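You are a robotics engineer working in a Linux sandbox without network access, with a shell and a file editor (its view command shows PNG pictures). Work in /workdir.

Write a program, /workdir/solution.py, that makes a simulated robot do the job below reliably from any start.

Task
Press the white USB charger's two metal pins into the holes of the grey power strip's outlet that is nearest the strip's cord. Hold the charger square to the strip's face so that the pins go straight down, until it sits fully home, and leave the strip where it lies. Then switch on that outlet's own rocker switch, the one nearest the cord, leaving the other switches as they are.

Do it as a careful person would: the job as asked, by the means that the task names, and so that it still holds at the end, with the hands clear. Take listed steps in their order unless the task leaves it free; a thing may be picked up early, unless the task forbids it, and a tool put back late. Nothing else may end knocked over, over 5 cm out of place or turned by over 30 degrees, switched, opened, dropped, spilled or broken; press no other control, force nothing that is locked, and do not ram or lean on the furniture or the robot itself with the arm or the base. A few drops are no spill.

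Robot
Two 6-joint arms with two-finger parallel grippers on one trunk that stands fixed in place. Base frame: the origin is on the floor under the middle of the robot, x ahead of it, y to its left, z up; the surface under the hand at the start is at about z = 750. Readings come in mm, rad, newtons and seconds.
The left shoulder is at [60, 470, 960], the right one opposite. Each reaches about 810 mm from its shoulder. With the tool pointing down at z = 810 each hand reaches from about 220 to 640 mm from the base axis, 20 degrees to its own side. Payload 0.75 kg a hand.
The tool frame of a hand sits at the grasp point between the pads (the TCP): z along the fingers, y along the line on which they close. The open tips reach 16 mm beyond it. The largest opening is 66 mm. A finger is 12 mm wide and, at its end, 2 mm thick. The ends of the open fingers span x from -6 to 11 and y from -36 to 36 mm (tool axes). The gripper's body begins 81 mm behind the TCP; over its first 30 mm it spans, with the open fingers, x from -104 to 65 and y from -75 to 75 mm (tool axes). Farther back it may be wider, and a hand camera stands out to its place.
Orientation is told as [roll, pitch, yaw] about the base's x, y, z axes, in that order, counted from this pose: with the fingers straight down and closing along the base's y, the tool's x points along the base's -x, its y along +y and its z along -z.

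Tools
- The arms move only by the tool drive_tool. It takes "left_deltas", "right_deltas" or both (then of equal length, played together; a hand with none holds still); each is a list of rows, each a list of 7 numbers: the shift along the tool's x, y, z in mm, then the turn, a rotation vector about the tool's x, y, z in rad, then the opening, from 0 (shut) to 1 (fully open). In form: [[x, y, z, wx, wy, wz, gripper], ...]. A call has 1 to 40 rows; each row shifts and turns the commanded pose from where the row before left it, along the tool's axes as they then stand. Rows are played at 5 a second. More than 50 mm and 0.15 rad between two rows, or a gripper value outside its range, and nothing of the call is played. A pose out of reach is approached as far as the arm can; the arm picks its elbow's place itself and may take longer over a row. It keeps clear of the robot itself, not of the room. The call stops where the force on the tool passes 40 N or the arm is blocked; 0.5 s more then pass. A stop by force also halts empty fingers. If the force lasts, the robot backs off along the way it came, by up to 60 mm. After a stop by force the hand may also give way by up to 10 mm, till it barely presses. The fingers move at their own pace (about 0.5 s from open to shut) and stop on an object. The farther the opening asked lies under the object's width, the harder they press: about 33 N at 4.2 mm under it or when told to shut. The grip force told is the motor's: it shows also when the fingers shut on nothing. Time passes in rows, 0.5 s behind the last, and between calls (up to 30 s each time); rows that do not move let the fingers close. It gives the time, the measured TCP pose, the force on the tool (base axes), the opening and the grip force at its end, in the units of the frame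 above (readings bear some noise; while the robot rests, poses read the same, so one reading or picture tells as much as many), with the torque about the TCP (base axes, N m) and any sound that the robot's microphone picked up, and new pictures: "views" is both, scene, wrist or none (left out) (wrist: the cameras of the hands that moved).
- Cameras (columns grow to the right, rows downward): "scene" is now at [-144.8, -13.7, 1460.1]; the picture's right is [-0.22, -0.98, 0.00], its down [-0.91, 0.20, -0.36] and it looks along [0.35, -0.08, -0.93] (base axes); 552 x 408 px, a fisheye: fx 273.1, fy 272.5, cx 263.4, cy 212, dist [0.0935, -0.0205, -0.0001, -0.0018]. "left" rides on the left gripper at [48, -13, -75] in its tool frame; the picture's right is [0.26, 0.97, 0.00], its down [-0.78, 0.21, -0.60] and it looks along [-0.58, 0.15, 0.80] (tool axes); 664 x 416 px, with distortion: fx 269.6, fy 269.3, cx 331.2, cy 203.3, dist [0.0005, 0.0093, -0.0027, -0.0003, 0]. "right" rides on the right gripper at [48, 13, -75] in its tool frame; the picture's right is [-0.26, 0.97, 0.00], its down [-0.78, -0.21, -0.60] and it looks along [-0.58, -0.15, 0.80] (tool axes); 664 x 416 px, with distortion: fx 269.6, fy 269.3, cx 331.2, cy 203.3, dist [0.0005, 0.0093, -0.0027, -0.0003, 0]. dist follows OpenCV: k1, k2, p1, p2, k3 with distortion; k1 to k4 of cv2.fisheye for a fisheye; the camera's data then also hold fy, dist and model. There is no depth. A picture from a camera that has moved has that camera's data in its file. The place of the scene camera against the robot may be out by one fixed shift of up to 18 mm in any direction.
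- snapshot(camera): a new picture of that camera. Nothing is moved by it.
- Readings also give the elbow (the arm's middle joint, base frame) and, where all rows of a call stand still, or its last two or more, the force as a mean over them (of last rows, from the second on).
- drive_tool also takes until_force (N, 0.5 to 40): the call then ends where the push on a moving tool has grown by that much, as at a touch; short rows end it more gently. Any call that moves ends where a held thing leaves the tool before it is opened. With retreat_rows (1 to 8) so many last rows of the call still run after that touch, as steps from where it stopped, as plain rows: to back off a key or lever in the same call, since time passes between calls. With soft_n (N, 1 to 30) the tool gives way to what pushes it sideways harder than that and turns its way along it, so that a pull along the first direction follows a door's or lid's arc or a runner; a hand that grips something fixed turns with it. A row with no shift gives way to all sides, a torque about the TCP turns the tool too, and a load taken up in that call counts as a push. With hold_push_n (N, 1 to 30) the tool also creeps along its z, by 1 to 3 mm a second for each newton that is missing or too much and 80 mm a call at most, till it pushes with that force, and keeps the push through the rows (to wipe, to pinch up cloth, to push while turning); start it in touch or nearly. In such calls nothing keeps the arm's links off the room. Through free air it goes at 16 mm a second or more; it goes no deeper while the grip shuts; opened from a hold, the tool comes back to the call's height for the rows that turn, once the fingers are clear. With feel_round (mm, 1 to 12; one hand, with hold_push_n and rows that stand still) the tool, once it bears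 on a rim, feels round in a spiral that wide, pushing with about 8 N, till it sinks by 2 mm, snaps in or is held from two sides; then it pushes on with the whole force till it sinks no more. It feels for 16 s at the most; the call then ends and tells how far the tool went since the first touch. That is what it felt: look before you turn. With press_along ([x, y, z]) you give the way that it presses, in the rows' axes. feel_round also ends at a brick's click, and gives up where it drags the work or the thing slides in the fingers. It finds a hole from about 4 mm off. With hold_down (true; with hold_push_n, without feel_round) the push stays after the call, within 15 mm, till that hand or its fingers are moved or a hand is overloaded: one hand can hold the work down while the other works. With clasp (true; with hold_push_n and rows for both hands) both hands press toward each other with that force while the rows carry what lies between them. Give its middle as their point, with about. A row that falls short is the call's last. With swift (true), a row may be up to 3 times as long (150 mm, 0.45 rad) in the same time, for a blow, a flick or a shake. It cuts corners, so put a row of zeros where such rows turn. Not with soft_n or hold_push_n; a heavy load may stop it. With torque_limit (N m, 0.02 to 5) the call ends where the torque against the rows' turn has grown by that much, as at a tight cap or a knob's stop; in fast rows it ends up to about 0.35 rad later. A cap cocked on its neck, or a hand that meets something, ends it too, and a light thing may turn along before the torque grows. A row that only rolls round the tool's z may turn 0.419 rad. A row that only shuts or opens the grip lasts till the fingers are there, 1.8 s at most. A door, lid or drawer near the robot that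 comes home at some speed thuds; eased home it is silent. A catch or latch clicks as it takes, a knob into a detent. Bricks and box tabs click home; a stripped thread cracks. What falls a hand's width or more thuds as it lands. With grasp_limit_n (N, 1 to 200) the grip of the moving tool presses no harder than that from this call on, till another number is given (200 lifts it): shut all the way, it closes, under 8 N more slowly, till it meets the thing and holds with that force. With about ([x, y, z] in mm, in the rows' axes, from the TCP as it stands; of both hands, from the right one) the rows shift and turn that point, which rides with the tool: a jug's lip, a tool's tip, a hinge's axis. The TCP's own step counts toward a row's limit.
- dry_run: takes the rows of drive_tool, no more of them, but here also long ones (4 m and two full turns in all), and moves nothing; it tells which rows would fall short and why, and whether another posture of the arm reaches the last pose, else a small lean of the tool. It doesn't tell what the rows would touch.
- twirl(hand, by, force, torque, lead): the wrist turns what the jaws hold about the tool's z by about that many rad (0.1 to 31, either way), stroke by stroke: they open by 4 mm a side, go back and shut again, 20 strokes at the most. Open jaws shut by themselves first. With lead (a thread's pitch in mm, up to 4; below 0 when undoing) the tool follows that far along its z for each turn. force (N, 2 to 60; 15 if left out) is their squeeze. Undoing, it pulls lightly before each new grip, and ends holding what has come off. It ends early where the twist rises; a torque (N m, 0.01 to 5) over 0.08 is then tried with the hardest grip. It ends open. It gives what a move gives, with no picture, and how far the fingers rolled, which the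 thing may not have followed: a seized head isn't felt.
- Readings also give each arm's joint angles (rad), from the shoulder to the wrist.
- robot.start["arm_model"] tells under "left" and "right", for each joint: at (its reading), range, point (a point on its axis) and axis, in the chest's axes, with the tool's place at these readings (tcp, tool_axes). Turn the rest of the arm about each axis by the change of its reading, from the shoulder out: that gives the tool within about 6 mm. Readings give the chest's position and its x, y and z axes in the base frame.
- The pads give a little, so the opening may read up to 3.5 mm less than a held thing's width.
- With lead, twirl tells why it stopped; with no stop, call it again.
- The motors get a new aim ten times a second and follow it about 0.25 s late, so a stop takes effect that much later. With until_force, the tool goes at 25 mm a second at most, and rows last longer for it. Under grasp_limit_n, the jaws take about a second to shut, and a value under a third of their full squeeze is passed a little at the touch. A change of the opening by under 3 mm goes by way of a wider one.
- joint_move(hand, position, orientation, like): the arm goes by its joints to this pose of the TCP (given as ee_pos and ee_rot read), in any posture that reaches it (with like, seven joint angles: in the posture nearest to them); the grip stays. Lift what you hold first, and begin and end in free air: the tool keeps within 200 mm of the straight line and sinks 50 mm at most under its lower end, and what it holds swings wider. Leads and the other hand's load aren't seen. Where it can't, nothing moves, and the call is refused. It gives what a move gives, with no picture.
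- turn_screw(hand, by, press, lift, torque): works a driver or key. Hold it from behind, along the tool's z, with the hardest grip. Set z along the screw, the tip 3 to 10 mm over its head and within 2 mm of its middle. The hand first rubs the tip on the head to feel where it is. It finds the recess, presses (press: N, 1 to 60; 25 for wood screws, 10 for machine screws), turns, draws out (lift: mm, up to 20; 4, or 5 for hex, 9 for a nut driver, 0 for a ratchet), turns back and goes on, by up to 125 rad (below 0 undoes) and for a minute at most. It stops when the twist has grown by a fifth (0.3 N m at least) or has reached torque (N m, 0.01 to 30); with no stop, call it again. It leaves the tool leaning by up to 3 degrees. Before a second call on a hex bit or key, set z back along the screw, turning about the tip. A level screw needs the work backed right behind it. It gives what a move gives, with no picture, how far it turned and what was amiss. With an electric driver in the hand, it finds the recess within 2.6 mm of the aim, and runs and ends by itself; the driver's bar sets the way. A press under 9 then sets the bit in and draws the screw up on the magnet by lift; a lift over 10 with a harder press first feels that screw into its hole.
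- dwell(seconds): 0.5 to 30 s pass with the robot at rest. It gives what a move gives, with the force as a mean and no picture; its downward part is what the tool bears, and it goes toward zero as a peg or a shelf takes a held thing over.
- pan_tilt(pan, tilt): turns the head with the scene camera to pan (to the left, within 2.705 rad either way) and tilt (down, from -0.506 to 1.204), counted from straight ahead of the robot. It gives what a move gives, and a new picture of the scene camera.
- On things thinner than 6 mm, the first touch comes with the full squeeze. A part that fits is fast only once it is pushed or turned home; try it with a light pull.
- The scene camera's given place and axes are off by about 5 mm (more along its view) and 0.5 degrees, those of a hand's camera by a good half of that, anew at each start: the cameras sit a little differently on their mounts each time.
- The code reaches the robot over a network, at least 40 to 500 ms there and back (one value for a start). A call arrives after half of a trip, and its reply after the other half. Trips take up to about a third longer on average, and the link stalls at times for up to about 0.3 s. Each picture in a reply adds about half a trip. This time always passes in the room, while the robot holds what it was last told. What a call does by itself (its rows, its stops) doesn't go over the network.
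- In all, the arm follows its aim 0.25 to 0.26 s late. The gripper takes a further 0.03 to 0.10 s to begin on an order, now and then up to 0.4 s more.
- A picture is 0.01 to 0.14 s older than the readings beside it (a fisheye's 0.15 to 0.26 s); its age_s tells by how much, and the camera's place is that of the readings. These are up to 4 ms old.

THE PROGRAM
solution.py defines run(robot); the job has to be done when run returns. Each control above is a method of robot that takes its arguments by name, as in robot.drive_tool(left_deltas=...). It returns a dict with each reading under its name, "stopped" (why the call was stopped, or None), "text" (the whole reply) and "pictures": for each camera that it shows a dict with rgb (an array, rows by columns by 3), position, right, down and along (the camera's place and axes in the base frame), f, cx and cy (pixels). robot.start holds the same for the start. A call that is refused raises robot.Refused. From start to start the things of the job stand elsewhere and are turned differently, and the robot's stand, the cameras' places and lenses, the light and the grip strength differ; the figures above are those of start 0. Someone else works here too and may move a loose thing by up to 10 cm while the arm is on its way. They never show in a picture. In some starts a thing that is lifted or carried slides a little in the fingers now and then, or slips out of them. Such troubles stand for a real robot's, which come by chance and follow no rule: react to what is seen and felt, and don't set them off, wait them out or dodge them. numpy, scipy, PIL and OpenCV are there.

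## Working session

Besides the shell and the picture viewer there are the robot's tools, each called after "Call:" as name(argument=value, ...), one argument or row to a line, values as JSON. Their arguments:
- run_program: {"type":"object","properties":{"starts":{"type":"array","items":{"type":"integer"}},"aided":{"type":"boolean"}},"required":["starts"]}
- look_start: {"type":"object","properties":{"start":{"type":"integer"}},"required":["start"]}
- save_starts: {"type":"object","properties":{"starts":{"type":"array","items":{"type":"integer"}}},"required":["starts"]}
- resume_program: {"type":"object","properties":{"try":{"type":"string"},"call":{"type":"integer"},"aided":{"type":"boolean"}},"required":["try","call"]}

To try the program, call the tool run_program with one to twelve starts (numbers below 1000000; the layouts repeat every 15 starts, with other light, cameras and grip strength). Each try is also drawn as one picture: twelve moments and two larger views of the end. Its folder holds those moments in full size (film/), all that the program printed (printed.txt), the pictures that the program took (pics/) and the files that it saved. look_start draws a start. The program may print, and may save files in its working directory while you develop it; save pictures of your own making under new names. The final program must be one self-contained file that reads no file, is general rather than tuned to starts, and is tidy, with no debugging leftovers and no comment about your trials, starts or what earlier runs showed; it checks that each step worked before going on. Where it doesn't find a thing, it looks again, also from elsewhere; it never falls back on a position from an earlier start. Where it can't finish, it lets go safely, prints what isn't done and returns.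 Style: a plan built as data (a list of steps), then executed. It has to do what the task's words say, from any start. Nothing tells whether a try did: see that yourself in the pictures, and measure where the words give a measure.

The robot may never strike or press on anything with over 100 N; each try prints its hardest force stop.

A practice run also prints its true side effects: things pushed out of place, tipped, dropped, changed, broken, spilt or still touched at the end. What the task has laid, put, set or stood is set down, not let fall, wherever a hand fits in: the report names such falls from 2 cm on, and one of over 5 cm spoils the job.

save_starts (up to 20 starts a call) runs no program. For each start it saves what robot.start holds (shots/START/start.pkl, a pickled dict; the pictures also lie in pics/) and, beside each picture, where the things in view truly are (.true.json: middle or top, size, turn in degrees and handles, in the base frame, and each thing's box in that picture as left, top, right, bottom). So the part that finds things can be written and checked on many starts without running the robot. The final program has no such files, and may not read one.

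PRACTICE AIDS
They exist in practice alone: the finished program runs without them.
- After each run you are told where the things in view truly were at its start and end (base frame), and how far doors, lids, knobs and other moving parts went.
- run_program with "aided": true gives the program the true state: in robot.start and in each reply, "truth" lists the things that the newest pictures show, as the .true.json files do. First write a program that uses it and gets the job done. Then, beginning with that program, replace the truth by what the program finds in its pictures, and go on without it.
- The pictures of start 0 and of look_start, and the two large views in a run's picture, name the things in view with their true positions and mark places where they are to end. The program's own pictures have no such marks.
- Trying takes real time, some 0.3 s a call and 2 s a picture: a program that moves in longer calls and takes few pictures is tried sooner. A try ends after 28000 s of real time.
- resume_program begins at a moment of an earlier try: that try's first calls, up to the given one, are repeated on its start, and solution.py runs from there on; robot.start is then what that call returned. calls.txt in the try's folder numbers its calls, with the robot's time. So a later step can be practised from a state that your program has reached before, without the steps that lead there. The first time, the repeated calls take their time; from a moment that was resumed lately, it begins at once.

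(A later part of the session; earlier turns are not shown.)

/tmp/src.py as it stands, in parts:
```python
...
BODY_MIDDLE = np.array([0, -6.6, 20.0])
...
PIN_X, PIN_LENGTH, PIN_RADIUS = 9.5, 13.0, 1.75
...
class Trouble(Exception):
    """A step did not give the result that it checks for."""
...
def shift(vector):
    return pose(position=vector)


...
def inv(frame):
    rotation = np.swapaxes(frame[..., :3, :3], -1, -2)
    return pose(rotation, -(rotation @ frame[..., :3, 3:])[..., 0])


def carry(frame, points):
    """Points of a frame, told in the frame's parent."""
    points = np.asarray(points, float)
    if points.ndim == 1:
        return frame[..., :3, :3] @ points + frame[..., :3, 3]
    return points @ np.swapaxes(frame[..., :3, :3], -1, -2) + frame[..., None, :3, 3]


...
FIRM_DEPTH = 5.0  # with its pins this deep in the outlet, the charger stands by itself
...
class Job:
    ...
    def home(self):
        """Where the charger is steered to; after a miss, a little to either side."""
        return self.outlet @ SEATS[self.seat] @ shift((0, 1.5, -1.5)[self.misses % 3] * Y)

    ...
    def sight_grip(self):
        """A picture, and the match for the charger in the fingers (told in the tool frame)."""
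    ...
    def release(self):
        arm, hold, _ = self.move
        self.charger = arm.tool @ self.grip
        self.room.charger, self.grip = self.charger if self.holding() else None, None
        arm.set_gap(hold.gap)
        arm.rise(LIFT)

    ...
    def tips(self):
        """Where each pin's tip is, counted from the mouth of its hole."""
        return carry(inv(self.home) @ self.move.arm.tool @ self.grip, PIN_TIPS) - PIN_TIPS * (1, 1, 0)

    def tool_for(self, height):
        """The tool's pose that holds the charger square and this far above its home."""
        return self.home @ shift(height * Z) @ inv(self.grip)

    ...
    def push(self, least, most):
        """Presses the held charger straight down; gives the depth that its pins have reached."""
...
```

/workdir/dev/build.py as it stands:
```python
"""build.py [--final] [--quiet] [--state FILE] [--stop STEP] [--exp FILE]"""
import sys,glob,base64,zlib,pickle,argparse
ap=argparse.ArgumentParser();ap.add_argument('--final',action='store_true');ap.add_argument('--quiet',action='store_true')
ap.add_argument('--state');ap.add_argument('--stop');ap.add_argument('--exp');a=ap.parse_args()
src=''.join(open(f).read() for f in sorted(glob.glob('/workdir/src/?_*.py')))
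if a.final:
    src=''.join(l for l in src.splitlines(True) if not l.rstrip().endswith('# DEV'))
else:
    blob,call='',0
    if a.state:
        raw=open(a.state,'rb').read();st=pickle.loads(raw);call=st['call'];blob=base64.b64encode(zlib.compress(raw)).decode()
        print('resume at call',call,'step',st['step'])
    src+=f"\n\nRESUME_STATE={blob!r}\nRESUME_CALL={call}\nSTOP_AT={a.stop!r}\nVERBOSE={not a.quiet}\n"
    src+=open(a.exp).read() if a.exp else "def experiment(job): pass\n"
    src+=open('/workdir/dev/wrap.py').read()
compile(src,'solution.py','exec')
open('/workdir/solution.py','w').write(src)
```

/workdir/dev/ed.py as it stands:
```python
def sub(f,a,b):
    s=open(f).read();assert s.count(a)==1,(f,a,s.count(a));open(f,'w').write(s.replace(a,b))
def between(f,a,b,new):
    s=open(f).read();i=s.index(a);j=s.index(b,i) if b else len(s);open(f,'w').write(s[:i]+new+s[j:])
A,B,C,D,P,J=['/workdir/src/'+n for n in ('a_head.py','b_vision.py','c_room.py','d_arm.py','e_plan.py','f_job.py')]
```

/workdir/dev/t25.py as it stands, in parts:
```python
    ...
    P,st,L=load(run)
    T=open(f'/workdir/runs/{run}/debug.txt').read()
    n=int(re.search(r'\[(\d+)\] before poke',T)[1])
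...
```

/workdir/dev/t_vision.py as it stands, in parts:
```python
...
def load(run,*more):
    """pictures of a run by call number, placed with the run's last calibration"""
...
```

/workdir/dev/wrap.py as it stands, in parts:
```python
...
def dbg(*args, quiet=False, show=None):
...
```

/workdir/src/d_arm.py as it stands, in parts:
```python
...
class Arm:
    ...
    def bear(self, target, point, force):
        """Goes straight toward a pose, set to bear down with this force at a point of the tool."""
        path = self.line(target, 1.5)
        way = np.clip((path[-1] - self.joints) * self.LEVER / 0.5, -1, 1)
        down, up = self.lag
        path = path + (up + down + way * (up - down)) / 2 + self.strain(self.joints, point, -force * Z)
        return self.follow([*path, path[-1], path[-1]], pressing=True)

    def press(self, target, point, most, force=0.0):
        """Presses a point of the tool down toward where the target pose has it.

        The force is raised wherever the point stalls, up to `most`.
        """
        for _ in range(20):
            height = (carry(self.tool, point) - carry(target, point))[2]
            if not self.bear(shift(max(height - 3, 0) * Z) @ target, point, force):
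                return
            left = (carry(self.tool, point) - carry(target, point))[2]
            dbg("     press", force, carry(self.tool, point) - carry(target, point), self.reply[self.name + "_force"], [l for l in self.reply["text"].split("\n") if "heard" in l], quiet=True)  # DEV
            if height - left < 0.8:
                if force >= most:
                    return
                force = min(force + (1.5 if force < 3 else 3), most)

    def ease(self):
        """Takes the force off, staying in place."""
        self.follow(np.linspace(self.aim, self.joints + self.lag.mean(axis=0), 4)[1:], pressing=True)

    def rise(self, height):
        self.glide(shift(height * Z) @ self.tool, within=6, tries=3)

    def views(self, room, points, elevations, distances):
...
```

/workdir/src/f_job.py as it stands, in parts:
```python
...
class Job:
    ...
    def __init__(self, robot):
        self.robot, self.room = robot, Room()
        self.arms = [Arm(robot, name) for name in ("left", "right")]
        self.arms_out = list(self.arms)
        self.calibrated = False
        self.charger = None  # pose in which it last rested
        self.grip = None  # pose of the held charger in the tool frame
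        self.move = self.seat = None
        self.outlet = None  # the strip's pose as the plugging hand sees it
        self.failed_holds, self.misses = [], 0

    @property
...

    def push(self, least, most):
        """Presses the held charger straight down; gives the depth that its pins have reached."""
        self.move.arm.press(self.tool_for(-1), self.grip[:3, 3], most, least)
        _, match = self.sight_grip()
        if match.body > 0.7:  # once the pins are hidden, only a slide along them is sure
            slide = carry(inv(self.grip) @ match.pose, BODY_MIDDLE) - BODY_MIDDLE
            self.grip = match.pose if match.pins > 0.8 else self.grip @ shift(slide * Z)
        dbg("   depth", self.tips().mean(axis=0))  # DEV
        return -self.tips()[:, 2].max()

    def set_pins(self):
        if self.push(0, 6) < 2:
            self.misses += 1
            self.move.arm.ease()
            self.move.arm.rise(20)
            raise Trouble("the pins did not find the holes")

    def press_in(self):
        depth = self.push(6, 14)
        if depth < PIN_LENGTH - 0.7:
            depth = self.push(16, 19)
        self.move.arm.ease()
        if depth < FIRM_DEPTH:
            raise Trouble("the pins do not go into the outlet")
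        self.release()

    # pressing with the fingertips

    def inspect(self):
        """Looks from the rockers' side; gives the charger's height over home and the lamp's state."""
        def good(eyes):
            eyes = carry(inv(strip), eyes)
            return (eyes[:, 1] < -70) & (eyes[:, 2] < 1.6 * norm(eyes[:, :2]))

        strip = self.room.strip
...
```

```bash
cd /workdir; cat > /tmp/e1.py <<'EOF'
exec(open('/workdir/dev/ed.py').read())
between(D,'    def press(self, target, point, most, force=0.0):','    def ease(self):','''    def press(self, target, point, most, force=0.0):
        """Presses a point of the tool down toward where the target pose has it.

        The force is raised wherever the point stalls, up to `most`, but little more once something
        has snapped home. Tells whether that was heard.
        """
        snapped = False
        for _ in range(20):
            height = (carry(self.tool, point) - carry(target, point))[2]
            went_on = self.bear(shift(max(height - 3, 0) * Z) @ target, point, force)
            left = (carry(self.tool, point) - carry(target, point))[2]
            dbg("     press", force, carry(self.tool, point) - carry(target, point), self.reply[self.name + "_force"], [l for l in self.reply["text"].split("\\n") if "heard" in l], quiet=True)  # DEV
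            if "heard: snap" in self.reply["text"]:
                snapped, most = True, min(most, max(force, 6))
            stalled = height - left < 0.8
            if not went_on or left < 0.1 or stalled and force >= most:
                break
            if stalled:
                force = min(force + (1.5 if force < 3 else 3), most)
        return snapped

''')
between(J,'    def push(self, least, most):','    # pressing with the fingertips','''    def push(self, least, most):
        """Presses the held charger straight down, and notes how deep its pins have sunk."""
        if self.move.arm.press(self.tool_for(-1), self.grip[:3, 3], most, least):
            self.sunk = PIN_LENGTH
            return
        _, match = self.sight_grip()
        if match.body > 0.7:  # once the pins are hidden, only a slide along them is sure
            slide = carry(inv(self.grip) @ match.pose, BODY_MIDDLE) - BODY_MIDDLE
            self.grip = match.pose if match.pins > 0.8 else self.grip @ shift(slide * Z)
        self.sunk = -self.tips()[:, 2].max()
        dbg("   depth", self.tips().mean(axis=0))  # DEV

    def set_pins(self):
        self.push(0, 6)
        if self.sunk < 2:
            self.misses += 1
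            self.move.arm.ease()
            self.move.arm.rise(20)
            raise Trouble("the pins did not find the holes")

    def press_in(self):
        for least, most in ((6, 14), (16, 19)):
            if self.sunk < PIN_LENGTH - 1.5:
                self.push(least, most)
        self.move.arm.ease()
        if self.sunk < FIRM_DEPTH:
            raise Trouble("the pins do not go into the outlet")
        self.release()

''')
sub(J,"        self.failed_holds, self.misses = [], 0\n","        self.sunk = 0.0  # depth of the held charger's pins in the outlet\n        self.failed_holds, self.misses = [], 0\n")
EOF
python3 /tmp/e1.py; python3 dev/build.py --quiet; python3 - <<'EOF'
import pickle
L=pickle.load(open('/workdir/runs/015_start39/log.pkl','rb'))
for c,n,kw,r in L:
    if 'heard' in r.get('text',''): print(c,n,r['text'][-400:]); print('--')
EOF
```

```text
220 drive_tool 
right_torque: [0.02, -0.01, -0.01]
right_finger_gap: 58.2
right_grasp_force: 0.0
right_joint angles: [0.084, -0.386, 0.0, 2.049, 0.0, 1.525, 0.08]
right_elbow: [3.1, -475.0, 1260.0]
left joints allow a turn about the tool's z of: [0.524, -5.585]
chest position: [-0.3, 0.1, 960.1]
chest axes: [[1.0, 0.0, 0.0003], [0.0, 1.0, -0.0001], [-0.0003, 0.0001, 1.0]]
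head pan, tilt: [0.0, 0.998]
heard: snap
--
250 drive_tool 88, 6.02]
right_torque: [0.02, -0.18, 0.02]
right_finger_gap: 0.0
right_grasp_force: 15.3
right_joint angles: [0.878, 0.777, 0.0, 1.288, 0.361, 0.932, 0.417]
right_elbow: [220.9, -276.1, 1132.0]
right joints allow a turn about the tool's z of: [2.618, -3.491]
chest position: [0.0, -0.0, 960.1]
chest axes: [[1.0, 0.0, 0.0], [0.0, 1.0, 0.0], [0.0, 0.0, 1.0]]
head pan, tilt: [0.0, 0.998]
heard: click
--
```

```bash
cd /workdir; grep -H "poked" runs/01[2-5]*/debug.txt | sed 's/runs\///; s/\/debug.txt//' | awk '{printf "%s | ", $0; if (NR%2==0) print ""}'
```

```text
012_start19:[322] poked [  6.08 -36.47   3.61] | 012_start20:[173] poked [  6.76 -37.39   3.47] | 
012_start21:[139] poked [  4.96 -37.16   3.72] | 012_start23:[168] poked [  6.73 -36.6    3.96] | 
012_start24:[142] poked [  6.96 -36.74   3.38] | 012_start25:[434] poked [  5.89 -36.4    5.28] | 
012_start27:[163] poked [  7.28 -37.57   4.03] | 012_start28:[124] poked [-0.73 -2.54 40.11] | 
012_start28:[141] poked [  6.58 -37.02   4.44] | 012_start29:[226] poked [  5.95 -37.71   4.24] | 
013_start16:[144] poked [  6.39 -36.71   3.56] | 013_start17:[132] poked [  6.63 -37.55   3.46] | 
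013_start26:[230] poked [  6.87 -37.25   3.38] | 014_start30:[246] poked [  6.73 -37.47   4.25] | 
014_start31:[175] poked [  7.18 -36.78   3.32] | 014_start33:[151] poked [  5.75 -37.49   4.51] | 
014_start34:[197] poked [  7.54 -37.87   3.87] | 014_start35:[157] poked [  4.14 -39.91  -1.17] | 
014_start37:[210] poked [  5.39 -37.47   3.27] | 014_start40:[150] poked [  6.02 -36.99   4.7 ] | 
015_start32:[140] poked [  6.35 -37.35   2.4 ] | 015_start36:[144] poked [  5.19 -37.05   2.96] | 
015_start38:[148] poked [  6.13 -37.43   2.82] | 015_start39:[254] poked [  7.52 -38.55   3.18] | 
015_start41:[234] poked [  5.63 -36.61   2.73] | 015_start42:[148] poked [  6.61 -38.05   2.82] | 
015_start43:[123] poked [  6.25 -36.81   3.16] | 015_start44:[152] poked [  5.34 -37.46   3.38] | 
```

```bash
cd /workdir; awk '/== switch the outlet on/{f=1} f' runs/014_start35/debug.txt | cut -c1-200; ls runs/014_start35 | head -50
```

```text
[137] == switch the outlet on
[137] poke right 3.57 lean 20.00 [ 0.98 -0.09  0.17  0.19  0.28 -0.94] [-5.83  1.07 16.  ]
[137]      way left None spare 98.34 to [ 0.11 -0.39  2.04 -0.03  1.46  0.11]
[138]      travel left [-0.12 -1.52 -0.44]
[141]      way right None spare 23.53 to [ 0.94  0.8   1.03  0.21  1.03 -2.43]
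[143]      travel right [-2.22 -1.3  -0.69]
[144]      glide right [ 0.48 -1.13 -0.17] 0.85 dq [-1.59 -1.01  1.98 -0.45  1.45 13.29] lag [-1.18 -0.74  7.71  9.97 -9.32 -1.71]
[145] before poke 0.66 [ 0.16 -1.14  0.  ]
[146]      glide right [ 0.24 -0.88 -0.59] 0.19 dq [-1.06  0.51  0.37 -0.54  2.28 -1.75] lag [  3.04  -1.25   7.35  10.52 -11.6   -6.05]
[147]      press 0.00 [0.59 0.36 4.67] [4.5, 4.6, 5.9] []
[148]      press 0.00 [ 0.43 -0.19  3.46] [-7.5, -10.0, 3.5] []
[149]      press 0.00 [0.26 0.32 1.94] [-8.3, -10.7, 3.8] []
[150]      press 0.00 [0.67 0.   0.24] [-10.2, -13.6, 2.6] []
[151]      press 0.00 [ 0.6  -0.54  0.23] [8.9, 11.9, 0.1] []
[152]      press 1.50 [ 0.37  0.08 -0.66] [4.9, 5.2, 5.1] []
[153]      press 1.50 [-0.19 -0.43 -0.6 ] [15.9, 23.9, -5.4] []
[154]      press 3.00 [-0.56 -2.41 -3.14] [-10.3, -13.2, 4.2] []
[155]      press 3.00 [-0.44 -1.14 -2.34] [0.3, 0.7, -3.2] ['heard: click']
[156]      press 6.00 [-0.72 -1.85 -3.16] [15.1, 19.6, -0.1] []
[157]      press 6.00 [-0.51 -2.05 -3.17] [-5.5, -6.5, 8.0] []
[157] poked [  4.14 -39.91  -1.17]
[159]      glide right [-2.56  1.22 -0.55] 1.08 dq [  0.78  -1.95   7.06  15.16  -6.6  -23.1 ] lag [  0.22 -43.47 -10.94   4.09   4.27   1.95]
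[159]      way right None spare 12.58 to [ 0.04 -0.39  2.06  0.08  1.53  0.12]
[161]      travel right [ 0.44 -1.05 -1.03]
[164]      way left None spare 109.02 to [ 1.28  0.59  1.19 -0.63  1.46  2.37]
[165]      travel left [ 1.18  1.29 -1.91]
[166] lamp 241.66 116.33
[166] inspect 11 [-4.6  -2.68  0.45  0.15 -0.01  0.1 ] 0.86 [-0.07 -0.32 -0.37] True
[166] == withdraw the hands
[166]      way left None spare 105.52 to [ 0.11 -0.39  2.04 -0.03  1.46  0.11]
[167]      travel left [ 0.2  -0.26 -0.42]
calls.txt
debug.txt
film
film.png
log.pkl
pics
printed.txt
seen_047.jpg
seen_051.jpg
seen_053.jpg
seen_057.jpg
seen_060.jpg
seen_075.jpg
seen_084.jpg
seen_088.jpg
seen_095.jpg
seen_102.jpg
seen_105.jpg
seen_109.jpg
seen_120.jpg
seen_126.jpg
seen_137.jpg
seen_145.jpg
seen_166.jpg
solution.py
state_000.pkl
state_009.pkl
state_040.pkl
state_047.pkl
state_075.pkl
state_095.pkl
state_101.pkl
state_109.pkl
state_120.pkl
state_129.pkl
state_137.pkl
state_166.pkl
```

```bash
cd /workdir; cat > /tmp/e1.py <<'EOF'
exec(open('/workdir/dev/ed.py').read())
sub(D,"if not went_on or left < 0.1 or stalled and force >= most:","if not went_on or left < -1.5 or stalled and force >= most:")
sub(J,'''        for least, most in ((6, 14), (16, 19)):
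            if self.sunk < PIN_LENGTH - 1.5:
''','''        for least, most, enough in ((6, 14, PIN_LENGTH), (16, 19, PIN_LENGTH - 1.5)):
            if self.sunk < enough:
''')
EOF
python3 /tmp/e1.py; python3 dev/build.py --quiet
```

```text
(no output)
```

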